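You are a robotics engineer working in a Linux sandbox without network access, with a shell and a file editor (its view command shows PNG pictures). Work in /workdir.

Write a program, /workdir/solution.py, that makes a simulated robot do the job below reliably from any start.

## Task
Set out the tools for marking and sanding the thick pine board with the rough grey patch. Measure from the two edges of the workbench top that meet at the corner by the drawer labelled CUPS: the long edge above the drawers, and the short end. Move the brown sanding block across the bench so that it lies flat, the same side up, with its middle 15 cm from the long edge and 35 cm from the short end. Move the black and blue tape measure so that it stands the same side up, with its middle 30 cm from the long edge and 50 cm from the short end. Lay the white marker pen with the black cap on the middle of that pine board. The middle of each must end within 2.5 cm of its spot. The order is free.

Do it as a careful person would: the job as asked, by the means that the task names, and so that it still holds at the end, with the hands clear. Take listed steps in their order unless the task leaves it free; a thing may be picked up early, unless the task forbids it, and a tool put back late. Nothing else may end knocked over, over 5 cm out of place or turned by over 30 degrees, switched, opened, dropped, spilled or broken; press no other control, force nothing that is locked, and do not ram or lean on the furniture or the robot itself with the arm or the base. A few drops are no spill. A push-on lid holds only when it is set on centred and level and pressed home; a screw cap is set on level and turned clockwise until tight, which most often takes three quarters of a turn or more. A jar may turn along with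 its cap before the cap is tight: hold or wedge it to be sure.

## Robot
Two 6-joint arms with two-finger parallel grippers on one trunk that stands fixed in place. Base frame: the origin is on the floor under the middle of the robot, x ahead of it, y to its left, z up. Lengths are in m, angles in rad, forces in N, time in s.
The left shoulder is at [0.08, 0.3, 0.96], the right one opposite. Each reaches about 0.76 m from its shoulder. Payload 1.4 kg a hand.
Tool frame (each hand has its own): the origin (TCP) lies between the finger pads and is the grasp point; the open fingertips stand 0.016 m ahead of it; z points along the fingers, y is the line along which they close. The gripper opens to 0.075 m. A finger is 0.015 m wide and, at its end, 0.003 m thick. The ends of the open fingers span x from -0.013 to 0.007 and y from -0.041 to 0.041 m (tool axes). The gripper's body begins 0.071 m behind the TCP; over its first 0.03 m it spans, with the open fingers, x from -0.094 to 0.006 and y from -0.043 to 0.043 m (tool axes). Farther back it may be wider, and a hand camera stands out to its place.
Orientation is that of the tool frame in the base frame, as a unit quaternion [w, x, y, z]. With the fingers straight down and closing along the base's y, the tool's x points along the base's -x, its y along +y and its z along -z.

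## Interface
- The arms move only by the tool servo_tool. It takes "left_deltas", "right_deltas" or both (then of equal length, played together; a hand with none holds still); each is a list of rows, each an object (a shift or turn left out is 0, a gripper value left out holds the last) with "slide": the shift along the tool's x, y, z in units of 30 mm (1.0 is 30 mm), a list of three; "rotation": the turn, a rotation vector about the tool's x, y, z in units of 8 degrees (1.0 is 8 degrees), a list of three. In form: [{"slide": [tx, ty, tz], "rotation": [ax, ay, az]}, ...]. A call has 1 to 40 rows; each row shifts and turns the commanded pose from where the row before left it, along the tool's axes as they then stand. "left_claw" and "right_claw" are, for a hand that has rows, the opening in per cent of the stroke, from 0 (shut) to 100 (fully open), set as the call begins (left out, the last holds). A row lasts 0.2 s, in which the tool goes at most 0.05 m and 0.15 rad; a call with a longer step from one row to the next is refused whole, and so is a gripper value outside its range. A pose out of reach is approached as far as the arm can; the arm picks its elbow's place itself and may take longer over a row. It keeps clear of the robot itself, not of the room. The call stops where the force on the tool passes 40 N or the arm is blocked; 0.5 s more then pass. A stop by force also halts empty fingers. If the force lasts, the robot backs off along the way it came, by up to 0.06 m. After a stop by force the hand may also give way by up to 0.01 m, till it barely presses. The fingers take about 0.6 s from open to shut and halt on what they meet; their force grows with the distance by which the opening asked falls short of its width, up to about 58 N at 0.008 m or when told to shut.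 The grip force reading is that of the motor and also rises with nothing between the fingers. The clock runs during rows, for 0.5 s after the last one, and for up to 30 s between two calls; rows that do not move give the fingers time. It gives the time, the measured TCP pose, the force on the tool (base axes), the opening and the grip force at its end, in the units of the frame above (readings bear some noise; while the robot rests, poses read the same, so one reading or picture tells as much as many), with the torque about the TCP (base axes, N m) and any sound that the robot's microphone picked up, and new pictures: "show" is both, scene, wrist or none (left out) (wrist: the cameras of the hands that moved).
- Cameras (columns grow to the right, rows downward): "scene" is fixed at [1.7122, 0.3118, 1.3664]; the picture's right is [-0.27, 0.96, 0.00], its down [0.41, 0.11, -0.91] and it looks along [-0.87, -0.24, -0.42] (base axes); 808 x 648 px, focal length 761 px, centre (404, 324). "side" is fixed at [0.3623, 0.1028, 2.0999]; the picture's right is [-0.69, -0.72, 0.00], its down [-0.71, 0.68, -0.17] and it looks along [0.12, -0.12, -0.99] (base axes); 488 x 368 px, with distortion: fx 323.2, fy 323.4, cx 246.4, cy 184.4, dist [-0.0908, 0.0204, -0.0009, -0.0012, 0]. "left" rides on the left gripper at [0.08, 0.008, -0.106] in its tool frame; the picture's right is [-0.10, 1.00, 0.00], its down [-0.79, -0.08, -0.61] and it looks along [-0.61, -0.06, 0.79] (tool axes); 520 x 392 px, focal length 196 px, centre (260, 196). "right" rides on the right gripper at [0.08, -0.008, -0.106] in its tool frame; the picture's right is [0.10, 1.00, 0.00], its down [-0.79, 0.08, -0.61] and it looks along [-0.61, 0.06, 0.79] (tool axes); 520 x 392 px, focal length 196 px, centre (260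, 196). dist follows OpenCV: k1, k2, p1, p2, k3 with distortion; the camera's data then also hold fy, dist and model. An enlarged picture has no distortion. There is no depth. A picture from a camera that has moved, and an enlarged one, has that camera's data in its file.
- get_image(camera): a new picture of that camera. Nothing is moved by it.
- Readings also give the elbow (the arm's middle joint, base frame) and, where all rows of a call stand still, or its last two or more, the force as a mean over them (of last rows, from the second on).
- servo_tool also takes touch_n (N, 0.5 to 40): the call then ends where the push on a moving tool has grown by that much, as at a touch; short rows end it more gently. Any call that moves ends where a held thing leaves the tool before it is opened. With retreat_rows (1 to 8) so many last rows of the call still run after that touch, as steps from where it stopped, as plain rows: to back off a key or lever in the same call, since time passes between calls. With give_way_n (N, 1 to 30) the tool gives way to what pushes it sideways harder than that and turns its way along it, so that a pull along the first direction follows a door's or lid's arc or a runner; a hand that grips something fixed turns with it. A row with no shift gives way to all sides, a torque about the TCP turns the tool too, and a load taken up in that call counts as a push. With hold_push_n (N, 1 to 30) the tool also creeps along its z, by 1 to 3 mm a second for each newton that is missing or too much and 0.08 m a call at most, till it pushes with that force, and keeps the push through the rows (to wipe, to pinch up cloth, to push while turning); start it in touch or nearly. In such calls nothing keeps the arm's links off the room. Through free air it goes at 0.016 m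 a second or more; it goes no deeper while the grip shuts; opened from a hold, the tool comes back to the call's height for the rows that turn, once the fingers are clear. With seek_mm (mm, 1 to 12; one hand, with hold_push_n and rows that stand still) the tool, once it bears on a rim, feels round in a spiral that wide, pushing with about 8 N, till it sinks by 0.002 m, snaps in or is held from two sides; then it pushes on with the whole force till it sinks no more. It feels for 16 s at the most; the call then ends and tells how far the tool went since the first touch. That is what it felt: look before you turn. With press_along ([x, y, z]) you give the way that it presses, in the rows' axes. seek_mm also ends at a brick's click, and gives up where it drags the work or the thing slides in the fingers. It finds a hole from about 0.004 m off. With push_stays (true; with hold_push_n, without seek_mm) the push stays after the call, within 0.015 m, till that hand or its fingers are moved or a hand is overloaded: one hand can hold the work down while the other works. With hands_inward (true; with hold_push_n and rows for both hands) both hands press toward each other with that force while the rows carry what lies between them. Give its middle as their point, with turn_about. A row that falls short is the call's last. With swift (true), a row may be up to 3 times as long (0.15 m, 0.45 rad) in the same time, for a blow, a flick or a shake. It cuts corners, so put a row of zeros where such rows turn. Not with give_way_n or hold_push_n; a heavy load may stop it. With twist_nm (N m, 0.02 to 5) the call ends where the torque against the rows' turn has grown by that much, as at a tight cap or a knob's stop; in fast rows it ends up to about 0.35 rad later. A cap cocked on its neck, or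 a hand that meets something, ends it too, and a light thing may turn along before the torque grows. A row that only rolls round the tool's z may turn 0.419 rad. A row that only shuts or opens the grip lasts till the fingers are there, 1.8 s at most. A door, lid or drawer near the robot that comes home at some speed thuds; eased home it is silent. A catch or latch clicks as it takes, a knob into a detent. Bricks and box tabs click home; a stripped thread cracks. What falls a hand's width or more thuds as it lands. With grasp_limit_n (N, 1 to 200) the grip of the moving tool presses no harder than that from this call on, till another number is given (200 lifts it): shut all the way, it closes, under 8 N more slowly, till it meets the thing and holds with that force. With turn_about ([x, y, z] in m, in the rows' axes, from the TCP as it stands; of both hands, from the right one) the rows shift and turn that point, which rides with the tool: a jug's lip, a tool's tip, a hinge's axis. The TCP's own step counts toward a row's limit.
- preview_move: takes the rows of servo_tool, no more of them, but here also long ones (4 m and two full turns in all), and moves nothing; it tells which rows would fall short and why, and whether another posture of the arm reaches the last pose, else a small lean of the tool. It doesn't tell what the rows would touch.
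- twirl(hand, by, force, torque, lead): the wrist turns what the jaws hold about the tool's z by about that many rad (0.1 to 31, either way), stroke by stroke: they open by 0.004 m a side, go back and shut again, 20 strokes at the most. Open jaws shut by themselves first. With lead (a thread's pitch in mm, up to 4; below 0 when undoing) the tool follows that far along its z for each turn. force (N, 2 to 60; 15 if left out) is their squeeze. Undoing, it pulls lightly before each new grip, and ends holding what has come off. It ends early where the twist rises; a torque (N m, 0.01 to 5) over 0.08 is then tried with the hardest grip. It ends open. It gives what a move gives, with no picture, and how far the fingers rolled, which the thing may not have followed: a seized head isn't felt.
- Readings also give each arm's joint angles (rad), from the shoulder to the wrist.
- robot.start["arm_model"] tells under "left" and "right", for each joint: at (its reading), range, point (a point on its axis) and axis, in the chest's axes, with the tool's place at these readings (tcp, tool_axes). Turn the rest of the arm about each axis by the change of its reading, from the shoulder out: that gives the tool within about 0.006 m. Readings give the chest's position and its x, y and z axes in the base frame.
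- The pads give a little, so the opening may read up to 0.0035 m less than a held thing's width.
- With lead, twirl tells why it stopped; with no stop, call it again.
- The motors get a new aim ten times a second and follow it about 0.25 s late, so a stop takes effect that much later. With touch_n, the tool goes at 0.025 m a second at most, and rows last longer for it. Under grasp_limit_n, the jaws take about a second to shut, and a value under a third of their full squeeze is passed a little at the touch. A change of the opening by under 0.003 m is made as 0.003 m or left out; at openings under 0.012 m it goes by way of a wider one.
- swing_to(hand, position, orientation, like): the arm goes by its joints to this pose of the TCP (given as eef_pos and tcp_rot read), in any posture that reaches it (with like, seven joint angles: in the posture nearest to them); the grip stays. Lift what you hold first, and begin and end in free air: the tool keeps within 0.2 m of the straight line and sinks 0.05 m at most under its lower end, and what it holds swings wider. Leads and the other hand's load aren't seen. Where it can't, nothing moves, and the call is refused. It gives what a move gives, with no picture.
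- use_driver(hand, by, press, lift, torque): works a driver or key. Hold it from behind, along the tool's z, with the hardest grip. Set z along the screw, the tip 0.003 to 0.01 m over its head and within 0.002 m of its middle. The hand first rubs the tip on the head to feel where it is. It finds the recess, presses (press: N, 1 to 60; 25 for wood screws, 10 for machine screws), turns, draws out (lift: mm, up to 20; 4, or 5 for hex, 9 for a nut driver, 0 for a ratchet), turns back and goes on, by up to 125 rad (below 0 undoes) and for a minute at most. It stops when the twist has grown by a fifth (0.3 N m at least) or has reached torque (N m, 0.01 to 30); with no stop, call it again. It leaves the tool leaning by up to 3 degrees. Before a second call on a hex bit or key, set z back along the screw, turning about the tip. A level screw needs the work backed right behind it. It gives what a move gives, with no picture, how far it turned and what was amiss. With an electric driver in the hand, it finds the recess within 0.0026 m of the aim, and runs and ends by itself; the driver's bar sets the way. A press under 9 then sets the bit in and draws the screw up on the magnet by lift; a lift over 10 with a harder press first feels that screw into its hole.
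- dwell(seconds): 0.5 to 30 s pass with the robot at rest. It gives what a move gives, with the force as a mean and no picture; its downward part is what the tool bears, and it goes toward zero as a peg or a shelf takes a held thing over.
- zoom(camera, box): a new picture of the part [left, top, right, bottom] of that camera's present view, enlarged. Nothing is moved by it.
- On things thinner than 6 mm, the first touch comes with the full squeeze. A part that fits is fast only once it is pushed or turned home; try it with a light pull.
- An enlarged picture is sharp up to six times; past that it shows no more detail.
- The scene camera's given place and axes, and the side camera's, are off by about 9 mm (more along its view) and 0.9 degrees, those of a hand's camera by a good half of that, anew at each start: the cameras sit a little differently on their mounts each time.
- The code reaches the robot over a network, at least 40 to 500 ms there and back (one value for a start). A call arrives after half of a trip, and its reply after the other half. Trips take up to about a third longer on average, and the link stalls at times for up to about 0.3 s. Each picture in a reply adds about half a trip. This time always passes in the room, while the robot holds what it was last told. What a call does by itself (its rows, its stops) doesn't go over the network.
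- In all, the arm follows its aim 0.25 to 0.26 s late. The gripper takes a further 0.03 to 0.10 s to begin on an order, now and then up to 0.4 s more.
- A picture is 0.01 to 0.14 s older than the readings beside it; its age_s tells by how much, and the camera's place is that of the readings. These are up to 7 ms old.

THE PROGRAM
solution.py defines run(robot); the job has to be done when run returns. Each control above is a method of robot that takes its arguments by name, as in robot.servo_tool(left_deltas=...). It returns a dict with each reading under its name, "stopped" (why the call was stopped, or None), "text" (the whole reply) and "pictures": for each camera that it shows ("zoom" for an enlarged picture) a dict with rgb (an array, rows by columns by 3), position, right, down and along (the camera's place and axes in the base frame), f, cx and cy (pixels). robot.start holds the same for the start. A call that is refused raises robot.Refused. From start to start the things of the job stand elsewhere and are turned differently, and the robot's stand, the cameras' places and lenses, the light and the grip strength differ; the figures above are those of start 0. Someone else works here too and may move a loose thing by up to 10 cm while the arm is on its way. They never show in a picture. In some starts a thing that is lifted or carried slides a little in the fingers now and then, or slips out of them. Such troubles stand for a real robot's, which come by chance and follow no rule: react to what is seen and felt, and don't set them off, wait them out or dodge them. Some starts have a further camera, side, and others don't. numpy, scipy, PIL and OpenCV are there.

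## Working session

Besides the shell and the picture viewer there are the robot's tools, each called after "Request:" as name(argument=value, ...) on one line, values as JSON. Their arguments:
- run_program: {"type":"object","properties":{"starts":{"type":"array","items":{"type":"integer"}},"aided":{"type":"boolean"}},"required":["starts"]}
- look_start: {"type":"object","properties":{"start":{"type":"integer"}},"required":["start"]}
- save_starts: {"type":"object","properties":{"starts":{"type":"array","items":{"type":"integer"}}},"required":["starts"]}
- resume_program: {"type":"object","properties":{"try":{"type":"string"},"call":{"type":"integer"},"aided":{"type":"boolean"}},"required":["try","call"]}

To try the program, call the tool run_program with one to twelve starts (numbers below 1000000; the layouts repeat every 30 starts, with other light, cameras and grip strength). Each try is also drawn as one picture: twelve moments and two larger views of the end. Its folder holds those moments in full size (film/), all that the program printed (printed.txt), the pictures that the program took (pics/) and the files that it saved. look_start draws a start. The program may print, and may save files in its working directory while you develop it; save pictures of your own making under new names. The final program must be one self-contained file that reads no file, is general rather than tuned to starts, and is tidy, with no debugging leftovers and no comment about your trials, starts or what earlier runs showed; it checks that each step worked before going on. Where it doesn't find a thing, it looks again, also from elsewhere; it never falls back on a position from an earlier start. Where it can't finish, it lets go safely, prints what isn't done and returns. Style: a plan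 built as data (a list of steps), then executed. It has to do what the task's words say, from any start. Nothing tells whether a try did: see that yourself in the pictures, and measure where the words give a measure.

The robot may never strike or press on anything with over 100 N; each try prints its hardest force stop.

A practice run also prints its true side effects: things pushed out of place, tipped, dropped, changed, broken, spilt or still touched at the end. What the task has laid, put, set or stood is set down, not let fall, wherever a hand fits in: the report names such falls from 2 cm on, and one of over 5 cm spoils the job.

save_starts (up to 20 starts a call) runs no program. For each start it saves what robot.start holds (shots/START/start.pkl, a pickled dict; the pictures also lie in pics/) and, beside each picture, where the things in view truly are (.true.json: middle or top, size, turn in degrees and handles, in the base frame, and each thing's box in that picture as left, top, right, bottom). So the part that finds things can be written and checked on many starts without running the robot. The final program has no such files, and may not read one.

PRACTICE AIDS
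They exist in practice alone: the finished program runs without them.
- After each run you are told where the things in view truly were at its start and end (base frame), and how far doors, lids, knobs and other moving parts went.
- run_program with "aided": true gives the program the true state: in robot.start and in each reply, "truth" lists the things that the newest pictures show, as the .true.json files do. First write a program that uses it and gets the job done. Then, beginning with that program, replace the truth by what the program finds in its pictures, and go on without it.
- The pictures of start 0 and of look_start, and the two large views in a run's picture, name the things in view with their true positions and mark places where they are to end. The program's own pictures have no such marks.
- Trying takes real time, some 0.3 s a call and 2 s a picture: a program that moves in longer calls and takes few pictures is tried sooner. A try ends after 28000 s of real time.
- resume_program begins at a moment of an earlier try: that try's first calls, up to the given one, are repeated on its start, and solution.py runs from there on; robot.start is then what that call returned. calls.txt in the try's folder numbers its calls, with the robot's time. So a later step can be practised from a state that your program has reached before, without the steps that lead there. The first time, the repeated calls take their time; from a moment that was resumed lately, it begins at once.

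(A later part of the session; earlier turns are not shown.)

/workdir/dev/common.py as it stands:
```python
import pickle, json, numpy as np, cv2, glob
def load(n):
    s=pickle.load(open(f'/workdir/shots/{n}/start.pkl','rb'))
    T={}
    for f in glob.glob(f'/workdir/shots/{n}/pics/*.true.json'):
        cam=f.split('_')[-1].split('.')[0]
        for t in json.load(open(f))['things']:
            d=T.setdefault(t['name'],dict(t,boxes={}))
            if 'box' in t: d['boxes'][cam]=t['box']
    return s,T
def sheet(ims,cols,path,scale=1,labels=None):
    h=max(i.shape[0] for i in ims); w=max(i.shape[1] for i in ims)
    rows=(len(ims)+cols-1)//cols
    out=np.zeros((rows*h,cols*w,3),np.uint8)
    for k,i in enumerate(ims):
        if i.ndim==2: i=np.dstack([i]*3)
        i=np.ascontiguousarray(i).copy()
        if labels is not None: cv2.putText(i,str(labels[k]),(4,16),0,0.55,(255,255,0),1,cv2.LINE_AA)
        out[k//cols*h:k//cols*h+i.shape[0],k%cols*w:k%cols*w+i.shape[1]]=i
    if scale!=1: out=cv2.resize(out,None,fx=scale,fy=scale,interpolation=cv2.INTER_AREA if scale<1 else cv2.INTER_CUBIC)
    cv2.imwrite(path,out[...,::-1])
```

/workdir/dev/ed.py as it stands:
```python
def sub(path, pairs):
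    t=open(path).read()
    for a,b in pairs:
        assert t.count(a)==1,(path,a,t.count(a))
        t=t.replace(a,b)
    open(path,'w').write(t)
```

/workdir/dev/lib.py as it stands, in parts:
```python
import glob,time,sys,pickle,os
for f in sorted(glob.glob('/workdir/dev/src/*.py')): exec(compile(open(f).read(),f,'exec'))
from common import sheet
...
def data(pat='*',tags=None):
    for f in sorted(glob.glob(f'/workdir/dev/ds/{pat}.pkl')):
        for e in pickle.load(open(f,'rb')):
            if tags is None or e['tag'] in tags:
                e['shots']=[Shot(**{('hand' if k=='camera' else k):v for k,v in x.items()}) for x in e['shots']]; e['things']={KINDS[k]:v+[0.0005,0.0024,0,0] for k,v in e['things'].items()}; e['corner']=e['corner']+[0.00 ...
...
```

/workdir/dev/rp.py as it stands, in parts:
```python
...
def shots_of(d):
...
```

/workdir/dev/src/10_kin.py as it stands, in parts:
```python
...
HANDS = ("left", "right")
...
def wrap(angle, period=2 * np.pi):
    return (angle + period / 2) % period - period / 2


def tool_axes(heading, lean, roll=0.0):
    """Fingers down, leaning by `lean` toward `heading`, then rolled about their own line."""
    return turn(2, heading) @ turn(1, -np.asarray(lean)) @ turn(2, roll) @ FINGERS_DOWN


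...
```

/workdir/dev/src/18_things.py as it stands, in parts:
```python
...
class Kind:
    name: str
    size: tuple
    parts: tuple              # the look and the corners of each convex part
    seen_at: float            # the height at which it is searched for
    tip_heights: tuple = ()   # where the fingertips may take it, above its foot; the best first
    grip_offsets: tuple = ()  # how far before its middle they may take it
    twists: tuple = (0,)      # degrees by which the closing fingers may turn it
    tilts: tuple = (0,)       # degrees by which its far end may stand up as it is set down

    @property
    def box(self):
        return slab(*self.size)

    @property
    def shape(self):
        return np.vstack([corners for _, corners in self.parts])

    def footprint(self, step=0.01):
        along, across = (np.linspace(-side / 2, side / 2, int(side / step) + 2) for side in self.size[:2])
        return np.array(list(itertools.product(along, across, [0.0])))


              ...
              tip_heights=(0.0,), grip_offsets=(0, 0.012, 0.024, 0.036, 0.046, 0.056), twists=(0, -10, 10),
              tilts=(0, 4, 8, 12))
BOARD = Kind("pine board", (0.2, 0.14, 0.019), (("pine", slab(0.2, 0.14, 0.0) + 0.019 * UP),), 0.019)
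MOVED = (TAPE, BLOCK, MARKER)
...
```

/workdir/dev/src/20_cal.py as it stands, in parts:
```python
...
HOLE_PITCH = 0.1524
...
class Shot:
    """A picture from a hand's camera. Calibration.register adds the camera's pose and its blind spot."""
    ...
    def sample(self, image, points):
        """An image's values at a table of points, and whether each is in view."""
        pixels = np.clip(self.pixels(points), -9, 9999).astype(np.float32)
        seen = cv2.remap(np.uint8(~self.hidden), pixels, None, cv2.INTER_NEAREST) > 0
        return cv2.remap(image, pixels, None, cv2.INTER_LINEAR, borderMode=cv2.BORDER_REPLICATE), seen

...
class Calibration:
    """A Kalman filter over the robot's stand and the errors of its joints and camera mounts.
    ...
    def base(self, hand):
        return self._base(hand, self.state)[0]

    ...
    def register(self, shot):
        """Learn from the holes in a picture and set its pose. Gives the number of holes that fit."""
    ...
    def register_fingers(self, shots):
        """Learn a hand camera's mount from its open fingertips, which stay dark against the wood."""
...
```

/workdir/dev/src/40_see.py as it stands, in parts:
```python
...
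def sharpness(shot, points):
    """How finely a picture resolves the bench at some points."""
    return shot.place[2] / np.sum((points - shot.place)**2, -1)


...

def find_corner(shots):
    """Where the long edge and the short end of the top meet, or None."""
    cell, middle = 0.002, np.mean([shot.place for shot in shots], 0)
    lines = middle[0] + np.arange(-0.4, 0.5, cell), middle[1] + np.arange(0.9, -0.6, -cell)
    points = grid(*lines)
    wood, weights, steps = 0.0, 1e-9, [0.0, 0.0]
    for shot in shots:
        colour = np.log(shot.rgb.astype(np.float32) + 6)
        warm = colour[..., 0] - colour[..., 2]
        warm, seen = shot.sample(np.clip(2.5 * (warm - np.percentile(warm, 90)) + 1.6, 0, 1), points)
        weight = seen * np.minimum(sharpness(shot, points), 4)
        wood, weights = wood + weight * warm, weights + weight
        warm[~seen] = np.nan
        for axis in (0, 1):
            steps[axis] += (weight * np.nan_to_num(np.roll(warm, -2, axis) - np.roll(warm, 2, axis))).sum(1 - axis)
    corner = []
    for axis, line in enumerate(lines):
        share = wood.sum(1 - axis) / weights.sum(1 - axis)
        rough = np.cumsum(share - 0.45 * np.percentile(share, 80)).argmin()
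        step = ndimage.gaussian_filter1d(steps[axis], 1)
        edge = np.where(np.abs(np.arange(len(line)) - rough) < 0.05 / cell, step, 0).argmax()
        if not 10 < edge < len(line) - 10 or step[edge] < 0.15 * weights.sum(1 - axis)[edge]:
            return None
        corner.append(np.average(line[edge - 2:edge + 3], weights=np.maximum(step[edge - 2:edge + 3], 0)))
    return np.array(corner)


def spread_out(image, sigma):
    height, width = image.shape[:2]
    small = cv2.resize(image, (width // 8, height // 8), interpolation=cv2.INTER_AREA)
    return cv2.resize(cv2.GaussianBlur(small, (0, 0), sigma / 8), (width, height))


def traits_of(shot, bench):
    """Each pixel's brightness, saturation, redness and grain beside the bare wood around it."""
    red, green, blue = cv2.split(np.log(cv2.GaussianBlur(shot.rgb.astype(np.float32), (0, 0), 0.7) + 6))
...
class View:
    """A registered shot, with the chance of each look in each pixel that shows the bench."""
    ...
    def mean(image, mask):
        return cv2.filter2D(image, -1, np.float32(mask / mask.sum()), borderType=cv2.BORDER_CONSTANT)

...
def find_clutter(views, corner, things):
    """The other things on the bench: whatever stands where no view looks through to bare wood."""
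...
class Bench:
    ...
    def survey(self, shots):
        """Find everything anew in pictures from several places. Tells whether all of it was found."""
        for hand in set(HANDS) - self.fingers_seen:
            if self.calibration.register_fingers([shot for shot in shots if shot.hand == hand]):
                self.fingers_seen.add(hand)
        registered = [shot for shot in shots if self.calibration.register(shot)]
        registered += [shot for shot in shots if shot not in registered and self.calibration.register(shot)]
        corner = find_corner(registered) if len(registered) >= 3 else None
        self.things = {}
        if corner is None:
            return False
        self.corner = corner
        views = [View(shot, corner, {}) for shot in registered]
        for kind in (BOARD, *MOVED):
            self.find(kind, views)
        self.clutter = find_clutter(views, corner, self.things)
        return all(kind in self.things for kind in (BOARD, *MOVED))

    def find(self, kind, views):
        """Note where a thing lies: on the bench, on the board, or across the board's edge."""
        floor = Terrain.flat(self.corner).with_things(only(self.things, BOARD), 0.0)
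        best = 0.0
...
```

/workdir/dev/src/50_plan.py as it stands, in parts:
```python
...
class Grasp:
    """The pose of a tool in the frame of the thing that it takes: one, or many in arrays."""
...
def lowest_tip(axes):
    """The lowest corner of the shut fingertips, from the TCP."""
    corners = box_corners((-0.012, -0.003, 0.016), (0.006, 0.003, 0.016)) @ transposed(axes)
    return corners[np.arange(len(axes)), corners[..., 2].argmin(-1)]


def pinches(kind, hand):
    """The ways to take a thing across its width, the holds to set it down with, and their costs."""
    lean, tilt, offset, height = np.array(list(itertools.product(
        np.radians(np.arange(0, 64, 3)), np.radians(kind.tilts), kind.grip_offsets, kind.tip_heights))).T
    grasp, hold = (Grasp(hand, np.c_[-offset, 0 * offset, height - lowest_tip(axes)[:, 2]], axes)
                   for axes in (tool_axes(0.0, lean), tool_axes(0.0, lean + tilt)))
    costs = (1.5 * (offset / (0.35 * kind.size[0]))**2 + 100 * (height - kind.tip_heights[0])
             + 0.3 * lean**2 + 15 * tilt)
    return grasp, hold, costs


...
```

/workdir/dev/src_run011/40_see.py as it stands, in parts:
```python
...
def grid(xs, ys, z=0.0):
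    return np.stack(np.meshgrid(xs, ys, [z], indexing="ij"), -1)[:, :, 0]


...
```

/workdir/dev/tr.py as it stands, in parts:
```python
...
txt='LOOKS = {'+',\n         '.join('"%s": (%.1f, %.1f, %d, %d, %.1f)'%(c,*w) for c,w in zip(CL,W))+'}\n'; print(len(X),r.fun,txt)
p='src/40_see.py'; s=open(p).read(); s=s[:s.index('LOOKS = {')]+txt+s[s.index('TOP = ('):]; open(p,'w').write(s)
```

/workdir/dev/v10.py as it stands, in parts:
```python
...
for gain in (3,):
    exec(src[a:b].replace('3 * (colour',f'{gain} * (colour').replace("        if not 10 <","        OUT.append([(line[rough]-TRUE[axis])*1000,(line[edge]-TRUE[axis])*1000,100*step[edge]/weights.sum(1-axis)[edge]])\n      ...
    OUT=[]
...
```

View /tmp/a.png

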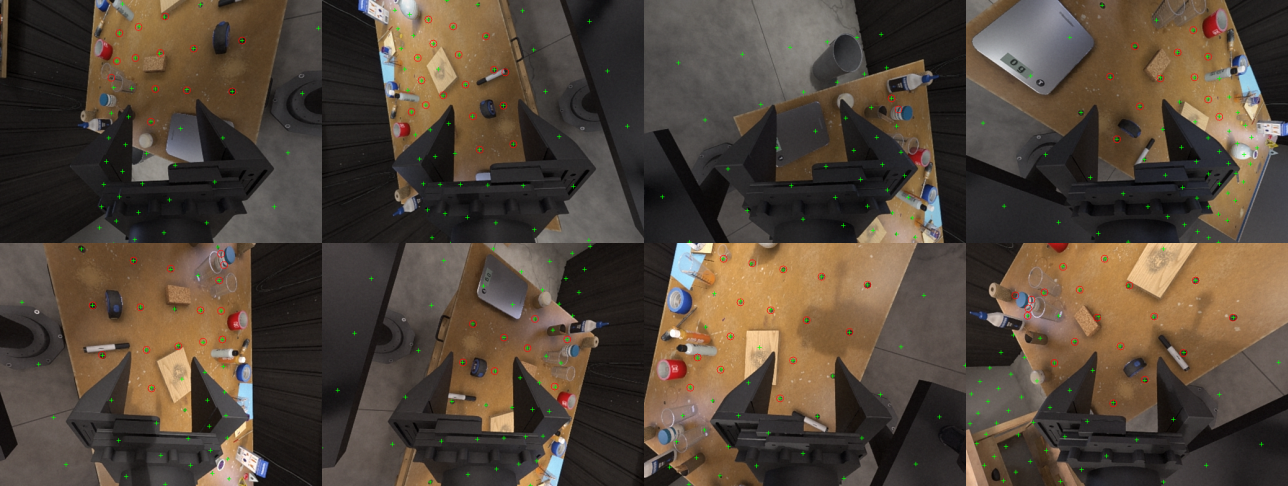

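```bash
cd /workdir/dev; cat > mk.py <<'E'
# cache of registered surveys of the dev runs
from rp import *
for d in sys.argv[1:]:
    out='/workdir/dev/sv/'+d.split('/')[-1]+'.pkl'; os.makedirs('/workdir/dev/sv',exist_ok=True)
    start,ev=shots_of(d); cal=Calibration(start); S=[]
    for tag,k,s,i in ev:
        if tag=='survey' and len(s)==8 and len(S)<2:
            if not S:
                for h in HANDS: cal.register_fingers([x for x in s if x.hand==h])
            reg=[x for x in s if cal.register(x)]; reg+=[x for x in s if x not in reg and cal.register(x)]
            S.append(dict(shots=[vars(x) for x in s],ok=[x in reg for x in s],base=(cal.base('left')+cal.base('right'))/2))
    pickle.dump(S,open(out,'wb'))
E
(python mk.py ../runs/01[13]_start* & python mk.py ../runs/01[24]_start*; wait)
cat > /tmp/t.py <<'E'
import sys; sys.path.insert(0,'/workdir/dev')
from rp import *
import inspect
src=open('src/40_see.py').read(); a=src.index('def find_corner'); b=src.index('def spread_out')
exec(src[a:b].replace("        if not 10 < edge","        D.append((line[rough]-line[edge],step[edge]/weights.sum(1 - axis)[edge],line[edge]))\n        if 0 and not 10 < edge").replace("or step[edge] <","and step[edge] <"))
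for f in sorted(glob.glob('sv/*.pkl')):
    o=[]
    for e in pickle.load(open(f,'rb')):
        D=[]; c=find_corner([Shot(**x) for x,ok in zip(e['shots'],e['ok']) if ok]); o+=[sum(e['ok']),'x %+.0f %.2f y %+.0f %.2f'%(D[0][0]*1000,D[0][1],D[1][0]*1000,D[1][1]),((c-e['base'][:2])*1000).round(),'|']
    print(f[3:6],f[-7:-4],*o)
E
python /tmp/t.py
```

```text
011 162 8 x -2 0.65 y +2 0.49 [241. 606.] | 8 x -2 0.68 y +4 0.48 [241. 607.] |
011 163 8 x -2 0.67 y +2 0.60 [241. 555.] | 8 x -2 0.67 y +2 0.59 [240. 555.] |
011 164 8 x -2 0.52 y +2 0.42 [259. 606.] | 8 x -4 0.52 y +2 0.39 [260. 606.] |
011 167 8 x -2 0.71 y +2 0.55 [248. 557.] | 8 x -2 0.72 y +0 0.54 [248. 558.] |
011 168 8 x -2 0.60 y +2 0.58 [255. 457.] | 8 x -4 0.59 y +4 0.56 [257. 456.] |
011 169 8 x -2 0.64 y +2 0.49 [245. 555.] | 8 x -2 0.68 y +2 0.49 [245. 555.] |
011 171 8 x -2 0.62 y +2 0.54 [250. 555.] | 8 x -2 0.59 y +2 0.55 [249. 556.] |
011 173 8 x -2 0.72 y +0 0.46 [250. 608.] | 8 x -2 0.73 y +0 0.46 [249. 608.] |
011 174 8 x -2 0.70 y +0 0.57 [248. 559.] | 8 x -2 0.70 y +2 0.59 [248. 558.] |
011 176 8 x -2 0.71 y +0 0.59 [249. 555.] | 8 x -2 0.72 y +2 0.59 [249. 555.] |
011 177 8 x -4 0.51 y +2 0.44 [256. 606.] | 8 x -2 0.57 y +2 0.42 [255. 606.] |
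011 179 8 x -2 0.72 y +2 0.37 [251. 555.] | 8 x -2 0.71 y +2 0.40 [251. 555.] |
012 211 8 x -4 0.58 y +2 0.54 [255. 556.] | 8 x -2 0.57 y +2 0.53 [254. 558.] |
012 214 8 x -2 0.74 y +2 0.59 [256. 508.] | 8 x -2 0.75 y +2 0.59 [255. 508.] |
012 215 8 x -4 0.46 y +2 0.36 [301. 611.] | 8 x -4 0.46 y +2 0.37 [300. 611.] |
012 219 8 x -4 0.46 y +0 0.57 [298. 405.] | 8 x -4 0.47 y +2 0.57 [297. 405.] |
012 220 8 x -4 0.47 y +2 0.47 [303. 556.] | 8 x -4 0.47 y +2 0.48 [302. 556.] |
012 221 8 x -4 0.48 y +2 0.52 [295. 557.] | 8 x -4 0.48 y +2 0.51 [294. 556.] |
012 225 8 x -4 0.46 y +2 0.57 [301. 508.] | 8 x -4 0.47 y +2 0.59 [300. 506.] |
012 226 8 x -2 0.67 y +2 0.57 [260. 457.] | 8 x -2 0.66 y +4 0.56 [260. 456.] |
012 230 8 x -2 0.68 y +2 0.51 [246. 555.] | 8 x +0 0.70 y +2 0.49 [246. 555.] |
012 232 8 x -2 0.47 y +2 0.39 [309. 606.] | 8 x -4 0.47 y +2 0.39 [309. 606.] |
012 235 8 x -2 0.68 y +2 0.40 [250. 607.] | 8 x -2 0.64 y +2 0.38 [251. 607.] |
012 238 8 x -6 0.41 y +2 0.43 [339. 657.] | 8 x -6 0.41 y +2 0.44 [339. 657.] |
013 214 8 x -2 0.73 y +2 0.60 [256. 508.] | 8 x -2 0.75 y +2 0.59 [256. 508.] |
013 230 8 x +0 0.69 y +2 0.52 [246. 557.] | 8 x -2 0.71 y +2 0.49 [247. 557.] |
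013 240 8 x -2 0.70 y +4 0.52 [248. 504.] | 8 x -2 0.71 y +2 0.54 [248. 504.] |
013 243 8 x -2 0.71 y +2 0.57 [242. 506.] | 8 x -2 0.72 y +2 0.56 [241. 505.] |
013 246 8 x -4 0.46 y +2 0.38 [293. 607.] | 8 x -4 0.47 y +2 0.37 [292. 607.] |
013 247 8 x -2 0.70 y +2 0.50 [249. 557.] | 8 x -2 0.72 y +2 0.51 [249. 557.] |
014 249 8 x -4 0.44 y +32 0.02 [292. 681.] | 7 x -4 0.51 y +2 0.39 [292. 406.] |
014 256 8 x -2 0.61 y +2 0.45 [258. 458.] | 8 x -2 0.56 y +4 0.45 [257. 457.] |
014 265 8 x -2 0.63 y +2 0.51 [247. 607.] | 8 x -2 0.63 y +2 0.52 [247. 606.] |
014 268 8 x -4 0.44 y +2 0.45 [337. 655.] | 8 x -4 0.43 y +0 0.46 [337. 657.] |
```

```bash
cd /workdir/dev; cat > /tmp/t.py <<'E'
import sys; sys.path.insert(0,'/workdir/dev')
from rp import *
src=open('src/40_see.py').read(); a=src.index('def find_corner'); b=src.index('def spread_out')
exec(src[a:b].replace("        if not 10 < edge","        D.append((line,share,step/weights.sum(1 - axis),weights.sum(1-axis),wood/weights))\n        if 0 and not 10 < edge").replace("or step[edge] <","and step[edge] <"))
ims=[]
for f,j in (('sv/014_start249.pkl',0),('sv/012_start238.pkl',0)):
    e=pickle.load(open(f,'rb'))[j]; D=[]; find_corner([Shot(**x) for x,ok in zip(e['shots'],e['ok']) if ok])
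    line,share,step,w,wood=D[1]; im=cv2.cvtColor(np.uint8(wood*200),cv2.COLOR_GRAY2BGR)
    for v,c in ((share,(0,255,0)),(step,(0,0,255)),(w/w.max(),(255,128,0))): cv2.polylines(im,[np.int32(np.c_[np.arange(len(v)),400-380*v])],False,c,1)
    ims.append(cv2.resize(im,None,fx=0.8,fy=0.8,interpolation=cv2.INTER_AREA))
cv2.imwrite('/tmp/a.png',np.hstack(ims))
E
python /tmp/t.py
```

```text
(no output)
```

View /tmp/a.png

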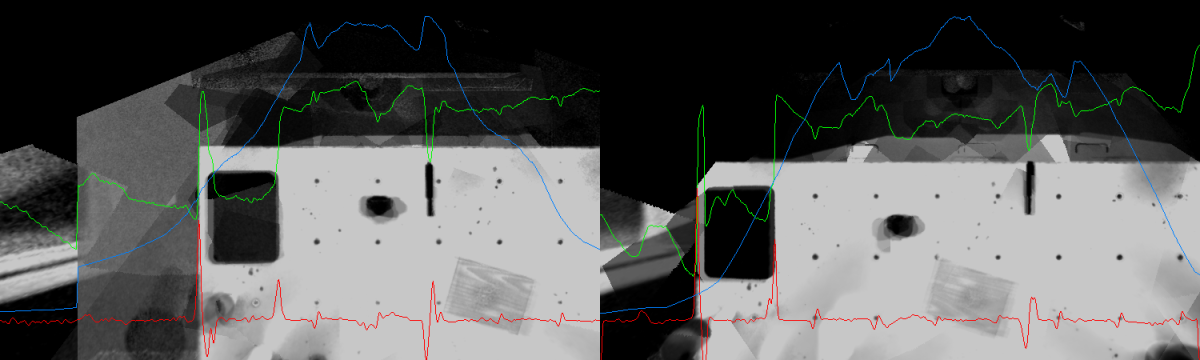

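```bash
cd /workdir/dev; python - <<'E'
from ed import sub
t=open('src/40_see.py').read(); a=t.index('def find_corner'); b=t.index('def spread_out')
new='''def find_corner(shots):
    """Where the long edge and the short end of the top meet, or None."""
    cell, middle = 0.002, np.mean([shot.place for shot in shots], 0)
    lines = middle[0] + np.arange(-0.4, 0.55, cell), middle[1] + np.arange(0.9, -0.6, -cell)
    points = grid(*lines)
    warmths = {shot: np.log((shot.rgb[..., 0] + np.float32(6)) / (shot.rgb[..., 2] + np.float32(6))) for shot in shots}
    wood, weights, steps = 0.0, 1e-9, [0.0, 0.0]
    for shot in shots:
        warmest = np.percentile([warmths[other] for other in shots if other.hand == shot.hand], 90)
        warm, seen = shot.sample(np.clip(2.5 * (warmths[shot] - warmest) + 1.6, 0, 1), points)
        weight = seen * np.minimum(sharpness(shot, points), 4)
        wood, weights = wood + weight * warm, weights + weight
        warm[~seen] = np.nan
        for axis in (0, 1):
            steps[axis] += (weight * np.nan_to_num(np.roll(warm, -2, axis) - np.roll(warm, 2, axis))).sum(1 - axis)
    wood = wood / weights

    def edge(axis, woodiness):
        """The line, counted from outside, at which the wood begins for good, and its exact place."""
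        rough = np.cumsum(woodiness - 0.7).argmin()
        step = ndimage.gaussian_filter1d(steps[axis], 1) / weights.sum(1 - axis)
        index = np.where(np.abs(np.arange(len(step)) - rough) < 0.05 / cell, step, 0).argmax()
        DBG.append((woodiness, rough, index, step))
        if not 10 < index < len(step) - 10 or step[index] < 0.15:
            return None, None
        near = slice(index - 2, index + 3)
        return index, np.average(lines[axis][near], weights=np.maximum(step[near], 0))

    front, x = edge(0, np.median(wood, axis=1))
    # Things may hide most of the wood along the short end, but never all of it.
    y = edge(1, np.percentile(wood[front:], 80, axis=0))[1]
    return None if x is None or y is None else np.array([x, y])


'''
open('src/40_see.py','w').write(t[:a]+new+t[b:])
E
cat > /tmp/t.py <<'E'
import sys; sys.path.insert(0,'/workdir/dev')
from rp import *
import lib
rows=[]
for f in sorted(glob.glob('sv/*.pkl')):
    o=[]
    for e in pickle.load(open(f,'rb'))[:1]:
        lib.DBG=D=[]; c=find_corner([Shot(**x) for x,ok in zip(e['shots'],e['ok']) if ok])
        for w,r,i,st in D: o+=['out %.2f in %.2f/%.2f d%+d step %.2f |'%(w[max(i-50,0):i-4].max(),np.percentile(w[i+4:i+120],10),w[i+4:i+120].mean(),r-i,st[i])]
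        o.append(None if c is None else ((c-e['base'][:2])*1000).round())
    print(f[3:6],f[-7:-4],*o)
E
python /tmp/t.py
```

```text
011 162 out 0.02 in 0.94/0.97 d+1 step 0.66 | out 0.43 in 0.90/0.96 d+0 step 0.48 | [241. 606.]
011 163 out 0.01 in 0.91/0.95 d+1 step 0.68 | out 0.13 in 0.84/0.93 d+0 step 0.59 | [241. 555.]
011 164 out 0.00 in 0.88/0.94 d+1 step 0.53 | out 0.64 in 0.90/0.97 d-5 step 0.38 | [260. 606.]
011 167 out 0.00 in 0.91/0.95 d+0 step 0.72 | out 0.28 in 0.81/0.91 d+0 step 0.53 | [248. 557.]
011 168 out 0.03 in 0.85/0.92 d+1 step 0.60 | out 0.14 in 0.80/0.93 d+0 step 0.58 | [255. 457.]
011 169 out 0.01 in 0.90/0.95 d+0 step 0.66 | out 0.30 in 0.85/0.93 d+0 step 0.48 | [245. 555.]
011 171 out 0.01 in 0.85/0.89 d+0 step 0.62 | out 0.28 in 0.87/0.95 d+0 step 0.51 | [250. 555.]
011 173 out 0.00 in 0.86/0.94 d+0 step 0.72 | out 0.36 in 0.91/0.98 d+0 step 0.43 | [250. 608.]
011 174 out 0.03 in 0.91/0.96 d+0 step 0.71 | out 0.13 in 0.89/0.96 d+1 step 0.55 | [249. 559.]
011 176 out 0.00 in 0.90/0.95 d+0 step 0.72 | out 0.19 in 0.94/0.97 d+0 step 0.57 | [249. 555.]
011 177 out 0.01 in 0.91/0.96 d+1 step 0.52 | out 0.42 in 0.93/0.97 d+0 step 0.41 | [256. 606.]
011 179 out 0.01 in 0.82/0.93 d+1 step 0.73 | out 0.33 in 0.83/0.92 d+1 step 0.36 | [251. 555.]
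012 211 out 0.02 in 0.90/0.96 d+0 step 0.59 | out 0.21 in 0.83/0.93 d+0 step 0.51 | [255. 556.]
012 214 out 0.01 in 0.83/0.94 d+0 step 0.75 | out 0.24 in 0.74/0.90 d+0 step 0.57 | [256. 508.]
012 215 out 0.28 in 0.97/0.99 d+0 step 0.46 | out 0.83 in 0.94/0.98 d+0 step 0.36 | [301. 610.]
012 219 out 0.09 in 0.50/0.82 d+0 step 0.47 | out 0.07 in 0.90/0.96 d+0 step 0.57 | [298. 405.]
012 220 out 0.14 in 0.93/0.98 d+0 step 0.48 | out 0.23 in 0.87/0.94 d+0 step 0.45 | [303. 556.]
012 221 out 0.08 in 0.91/0.97 d+0 step 0.49 | out 0.23 in 0.87/0.94 d+0 step 0.51 | [295. 557.]
012 225 out 0.13 in 0.89/0.96 d+0 step 0.47 | out 0.31 in 0.86/0.95 d+0 step 0.56 | [301. 508.]
012 226 out 0.02 in 0.86/0.94 d+1 step 0.69 | out 0.20 in 0.80/0.93 d+0 step 0.56 | [260. 457.]
012 230 out 0.02 in 0.92/0.95 d+1 step 0.69 | out 0.34 in 0.90/0.96 d+0 step 0.49 | [246. 555.]
012 232 out 0.14 in 0.97/0.99 d+1 step 0.47 | out 0.37 in 0.94/0.98 d+1 step 0.38 | [309. 606.]
012 235 out 0.00 in 0.77/0.91 d+1 step 0.69 | out 0.35 in 0.87/0.94 d+1 step 0.38 | [250. 607.]
012 238 out 0.34 in 0.99/1.00 d+0 step 0.41 | out 0.45 in 1.00/1.00 d+0 step 0.42 | [339. 657.]
013 214 out 0.01 in 0.83/0.94 d+0 step 0.74 | out 0.25 in 0.74/0.90 d+0 step 0.58 | [256. 508.]
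013 230 out 0.02 in 0.92/0.95 d+1 step 0.70 | out 0.28 in 0.91/0.96 d+0 step 0.50 | [246. 557.]
013 240 out 0.01 in 0.88/0.94 d+1 step 0.70 | out 0.33 in 0.80/0.93 d+0 step 0.52 | [248. 505.]
013 243 out 0.01 in 0.87/0.92 d+0 step 0.73 | out 0.24 in 0.75/0.91 d+0 step 0.56 | [242. 506.]
013 246 out 0.15 in 0.95/0.98 d+0 step 0.47 | out 1.00 in 0.90/0.97 d+0 step 0.39 | [293. 606.]
013 247 out 0.01 in 0.84/0.94 d+0 step 0.71 | out 0.25 in 0.85/0.93 d+0 step 0.49 | [250. 557.]
014 249 out 0.08 in 0.45/0.84 d+1 step 0.45 | out 0.09 in 0.96/0.98 d+0 step 0.42 | [292. 405.]
014 256 out 0.07 in 0.82/0.95 d+0 step 0.64 | out 0.10 in 0.95/0.99 d+0 step 0.52 | [258. 456.]
014 265 out 0.07 in 0.89/0.96 d+0 step 0.64 | out 0.10 in 0.83/0.96 d+0 step 0.49 | [247. 606.]
014 268 out 0.30 in 1.00/1.00 d+1 step 0.44 | out 0.14 in 0.96/0.99 d+0 step 0.45 | [337. 656.]
```

```bash
cd /workdir/dev; cat > /tmp/t.py <<'E'
import sys; sys.path.insert(0,'/workdir/dev')
from rp import *
import lib
A=[];B=[]
for f in sorted(glob.glob('sv/*.pkl')):
    for e in pickle.load(open(f,'rb')):
        lib.DBG=D=[]; c=find_corner([Shot(**x) for x,ok in zip(e['shots'],e['ok']) if ok]); w,r,i,st=D[1]
        m=np.cumsum(w[:i][::-1])/np.arange(1,i+1); A.append((round(float(m[25:].max()),2),f[-7:-4])); B.append((round(float(np.r_[st[10:i-8],st[i+8:-10]].max()/st[i]),2),f[-7:-4]))
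print(sorted(A)[::-1][:8]); print(sorted(B)[::-1][:8])
E
python /tmp/t.py
```

```text
[(0.64, '215'), (0.6, '215'), (0.56, '246'), (0.55, '246'), (0.4, '240'), (0.39, '240'), (0.38, '238'), (0.37, '238')]
[(0.66, '164'), (0.65, '232'), (0.65, '232'), (0.65, '215'), (0.64, '215'), (0.63, '179'), (0.63, '164'), (0.62, '235')]
```

```bash
cd /workdir/dev; sed -i 's/DBG.append((woodiness, rough, index, step))/DBG.append((wood, weights, index, step))/' src/40_see.py; cat > /tmp/t.py <<'E'
import sys; sys.path.insert(0,'/workdir/dev')
from rp import *
import lib
S=[]
for f in sorted(glob.glob('sv/*.pkl')):
    for e in pickle.load(open(f,'rb'))[:1]:
        lib.DBG=D=[]; c=find_corner([Shot(**x) for x,ok in zip(e['shots'],e['ok']) if ok]); S.append((D[0][0],D[0][1],D[0][2],D[1][2]))
for eps in (0,0.05,0.1,0.2):
  for depth in (0.3,0.6):
    o=[]
    for p in (60,70,80,90):
        out=[];ins=[]
        for wood,wt,fr,i in S:
            w=np.percentile((wood*wt/(wt+eps))[fr:fr+int(depth/0.002)],p,axis=0)
            out.append((np.cumsum(w[:i][::-1])/np.arange(1,i+1))[25:].max()); ins.append((np.cumsum(w[i:])/np.arange(1,len(w)-i+1))[25:].min())
        o.append('P%d %.2f<%.2f'%(p,max(out),min(ins)))
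    print(eps,depth,*o,sep='   ')
E
python /tmp/t.py
```

```text
0   0.3   P60 0.61<0.07   P70 0.71<0.07   P80 0.88<0.15   P90 0.93<0.24
0   0.6   P60 0.24<0.62   P70 0.36<0.66   P80 0.64<0.80   P90 0.88<0.92
0.05   0.3   P60 0.58<0.07   P70 0.68<0.07   P80 0.83<0.14   P90 0.87<0.24
0.05   0.6   P60 0.23<0.60   P70 0.34<0.66   P80 0.60<0.79   P90 0.82<0.91
0.1   0.3   P60 0.55<0.06   P70 0.64<0.07   P80 0.78<0.14   P90 0.82<0.23
0.1   0.6   P60 0.21<0.58   P70 0.31<0.65   P80 0.57<0.77   P90 0.78<0.88
0.2   0.3   P60 0.50<0.06   P70 0.58<0.06   P80 0.70<0.13   P90 0.74<0.22
0.2   0.6   P60 0.19<0.55   P70 0.28<0.63   P80 0.52<0.73   P90 0.70<0.81
```

```bash
cd /workdir/dev; python - <<'E'
from ed import sub
sub('src/40_see.py',[
('        DBG.append((wood, weights, index, step))\n',''),
('woodiness - 0.7','woodiness - 0.45'),('- rough) < 0.05 / cell','- rough) < 0.08 / cell'),
('''    # Things may hide most of the wood along the short end, but never all of it.
    y = edge(1, np.percentile(wood[front:], 80, axis=0))[1]
''','''    y = edge(1, np.percentile(wood[front:], 60, axis=0))[1]  # things may hide much of the short end
'''),
('''    warmths = {shot: np.log((shot.rgb[..., 0] + np.float32(6)) / (shot.rgb[..., 2] + np.float32(6))) for shot in shots}
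''','''    warmths = {shot: np.log(np.float32((shot.rgb[..., 0] + 6.0) / (shot.rgb[..., 2] + 6.0))) for shot in shots}
'''),
('''        corner = find_corner(registered) if len(registered) >= 3 else None
        self.things = {}
        if corner is None:
            return False
        self.corner = corner
        views = [View(shot, corner, {}) for shot in registered]
        for kind in (BOARD, *MOVED):
            self.find(kind, views)
        self.clutter = find_clutter(views, corner, self.things)
''','''        self.things = {}
        if len(registered) < 3:
            return False
        corner = find_corner(registered)
        if corner is not None:
            self.corner = corner
        if self.corner is None:
            return False
        views = [View(shot, self.corner, {}) for shot in registered]
        for kind in (BOARD, *MOVED):
            self.find(kind, views)
        self.clutter = find_clutter(views, self.corner, self.things)
''')])
E
cat > /tmp/t.py <<'E'
import sys; sys.path.insert(0,'/workdir/dev')
from rp import *
o=[]
for f in sorted(glob.glob('sv/*.pkl')):
    for e in pickle.load(open(f,'rb')):
        c=find_corner([Shot(**x) for x,ok in zip(e['shots'],e['ok']) if ok]); o.append(wrap(c+[0.086,-0.143],HOLE_PITCH)*1000 if c is not None else [99,99])
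print(len(o),np.min(o,0),np.max(o,0),np.mean(o,0))
o=[]
for e in data(tags=('survey',)):
    c=find_corner(e['shots']); o.append((c-e['corner'])*1000 if c is not None else [99,99])
print(len(o),np.min(o,0),np.max(o,0),np.mean(o,0))
E
python /tmp/t.py
```

```text
68 [-0.7 -2.9] [ 1.8 -0.1] [ 0.9 -1.2]
47 [-0.5 -5.1] [ 1.4 -2.4] [ 0.6 -3.7]
```

```bash
cd /workdir/dev; python - <<'E'
from ed import sub
sub('src/18_things.py',[
('''    tilts: tuple = (0,)       # degrees by which its far end may stand up as it is set down
''','''    tilts: tuple = (0,)       # degrees by which its far end may stand up as it is set down
    shortfalls: tuple = (0,)  # how far short of its spot it may be set down, at the end of the arm's reach
'''),
('''              tilts=(0, 4, 8, 12))''','''              tilts=(0, 4, 8, 12), shortfalls=(0, 0.011))''')])
sub('src/50_plan.py',[
('''    lean, tilt, offset, height = np.array(list(itertools.product(
        np.radians(np.arange(0, 64, 3)), np.radians(kind.tilts), kind.grip_offsets, kind.tip_heights))).T
    grasp, hold = (Grasp(hand, np.c_[-offset, 0 * offset, height - lowest_tip(axes)[:, 2]], axes)
                   for axes in (tool_axes(0.0, lean), tool_axes(0.0, lean + tilt)))
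    costs = (1.5 * (offset / (0.35 * kind.size[0]))**2 + 100 * (height - kind.tip_heights[0])
             + 0.3 * lean**2 + 15 * tilt)
''','''    lean, tilt, offset, height, short = np.array(list(itertools.product(
        np.radians(np.arange(0, 64, 3)), np.radians(kind.tilts), kind.grip_offsets, kind.tip_heights,
        kind.shortfalls))).T
    grasp, hold = (Grasp(hand, np.c_[-before, 0 * before, height - lowest_tip(axes)[:, 2]], axes) for before, axes
                   in ((offset, tool_axes(0.0, lean)), (offset + short, tool_axes(0.0, lean + tilt))))
    costs = (1.5 * (offset / (0.35 * kind.size[0]))**2 + 100 * (height - kind.tip_heights[0])
             + 0.3 * lean**2 + 15 * tilt + 50 * short)
''')])
E
cat tp.py | head -50
```

```text
import glob,time
for f in sorted(glob.glob('src/*.py')): exec(open(f).read())
from common import *
np.set_printoptions(precision=3,suppress=True,linewidth=200)
def world(n):
    s,T=load(n); cal=Calibration(s); e=T['workbench end']['top']; c=np.array([e[0]-0.49,e[1]+0.21])
    things={k:np.array([*T[k.name]['centre'][:2],0,np.radians(T[k.name]['yaw'])]) for k in (*MOVED,BOARD)}
    ter=Terrain(np.array([0.0,-0.8]),np.zeros((240,320),np.float32))
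    ter=ter.with_things({Kind('scale',(0.22,0.17,0.03)):np.r_[c+[0.17,-0.12],0,0],Kind('t',(0.06,0.06,0.06)):np.r_[c+[0.37,-0.07],0,0],Kind('c',(0.06,0.06,0.1)):np.r_[c+[0.54,-0.30],0,0]},0)
    goals={BLOCK:np.r_[c+[0.15,-0.35],0],TAPE:np.r_[c+[0.3,-0.5],0],MARKER:np.r_[things[BOARD][:2],0.019]}
    return Planner(cal,ter,c[0],[]),things,goals
def show(m):
    if m is None: return 'None'
    g=m.grasp; return '%s%s c%.1f L%.0f o%.0f z%.0f y%.0f>%.0f h%.0f'%(m.kind.name[:2],'~' if m.dragged else '',m.cost,np.degrees(np.arccos(-g.axes[2,2])),-g.place[0]*1000,g.place[2]*1000,np.degrees(wrap(m.start[3])),np.degrees(wrap(m.end[3])),m.route[0,2]*1000)+g.hand[0].upper()
if __name__=='__main__':
  for n in range(30):
    P,things,goals=world(n); t0=time.time(); goals={k:goals[k] for k in MOVED}
    M=P.moves(things,goals)
    print(n,'%.1f'%(time.time()-t0),*map(show,M),sep=' | ')
```

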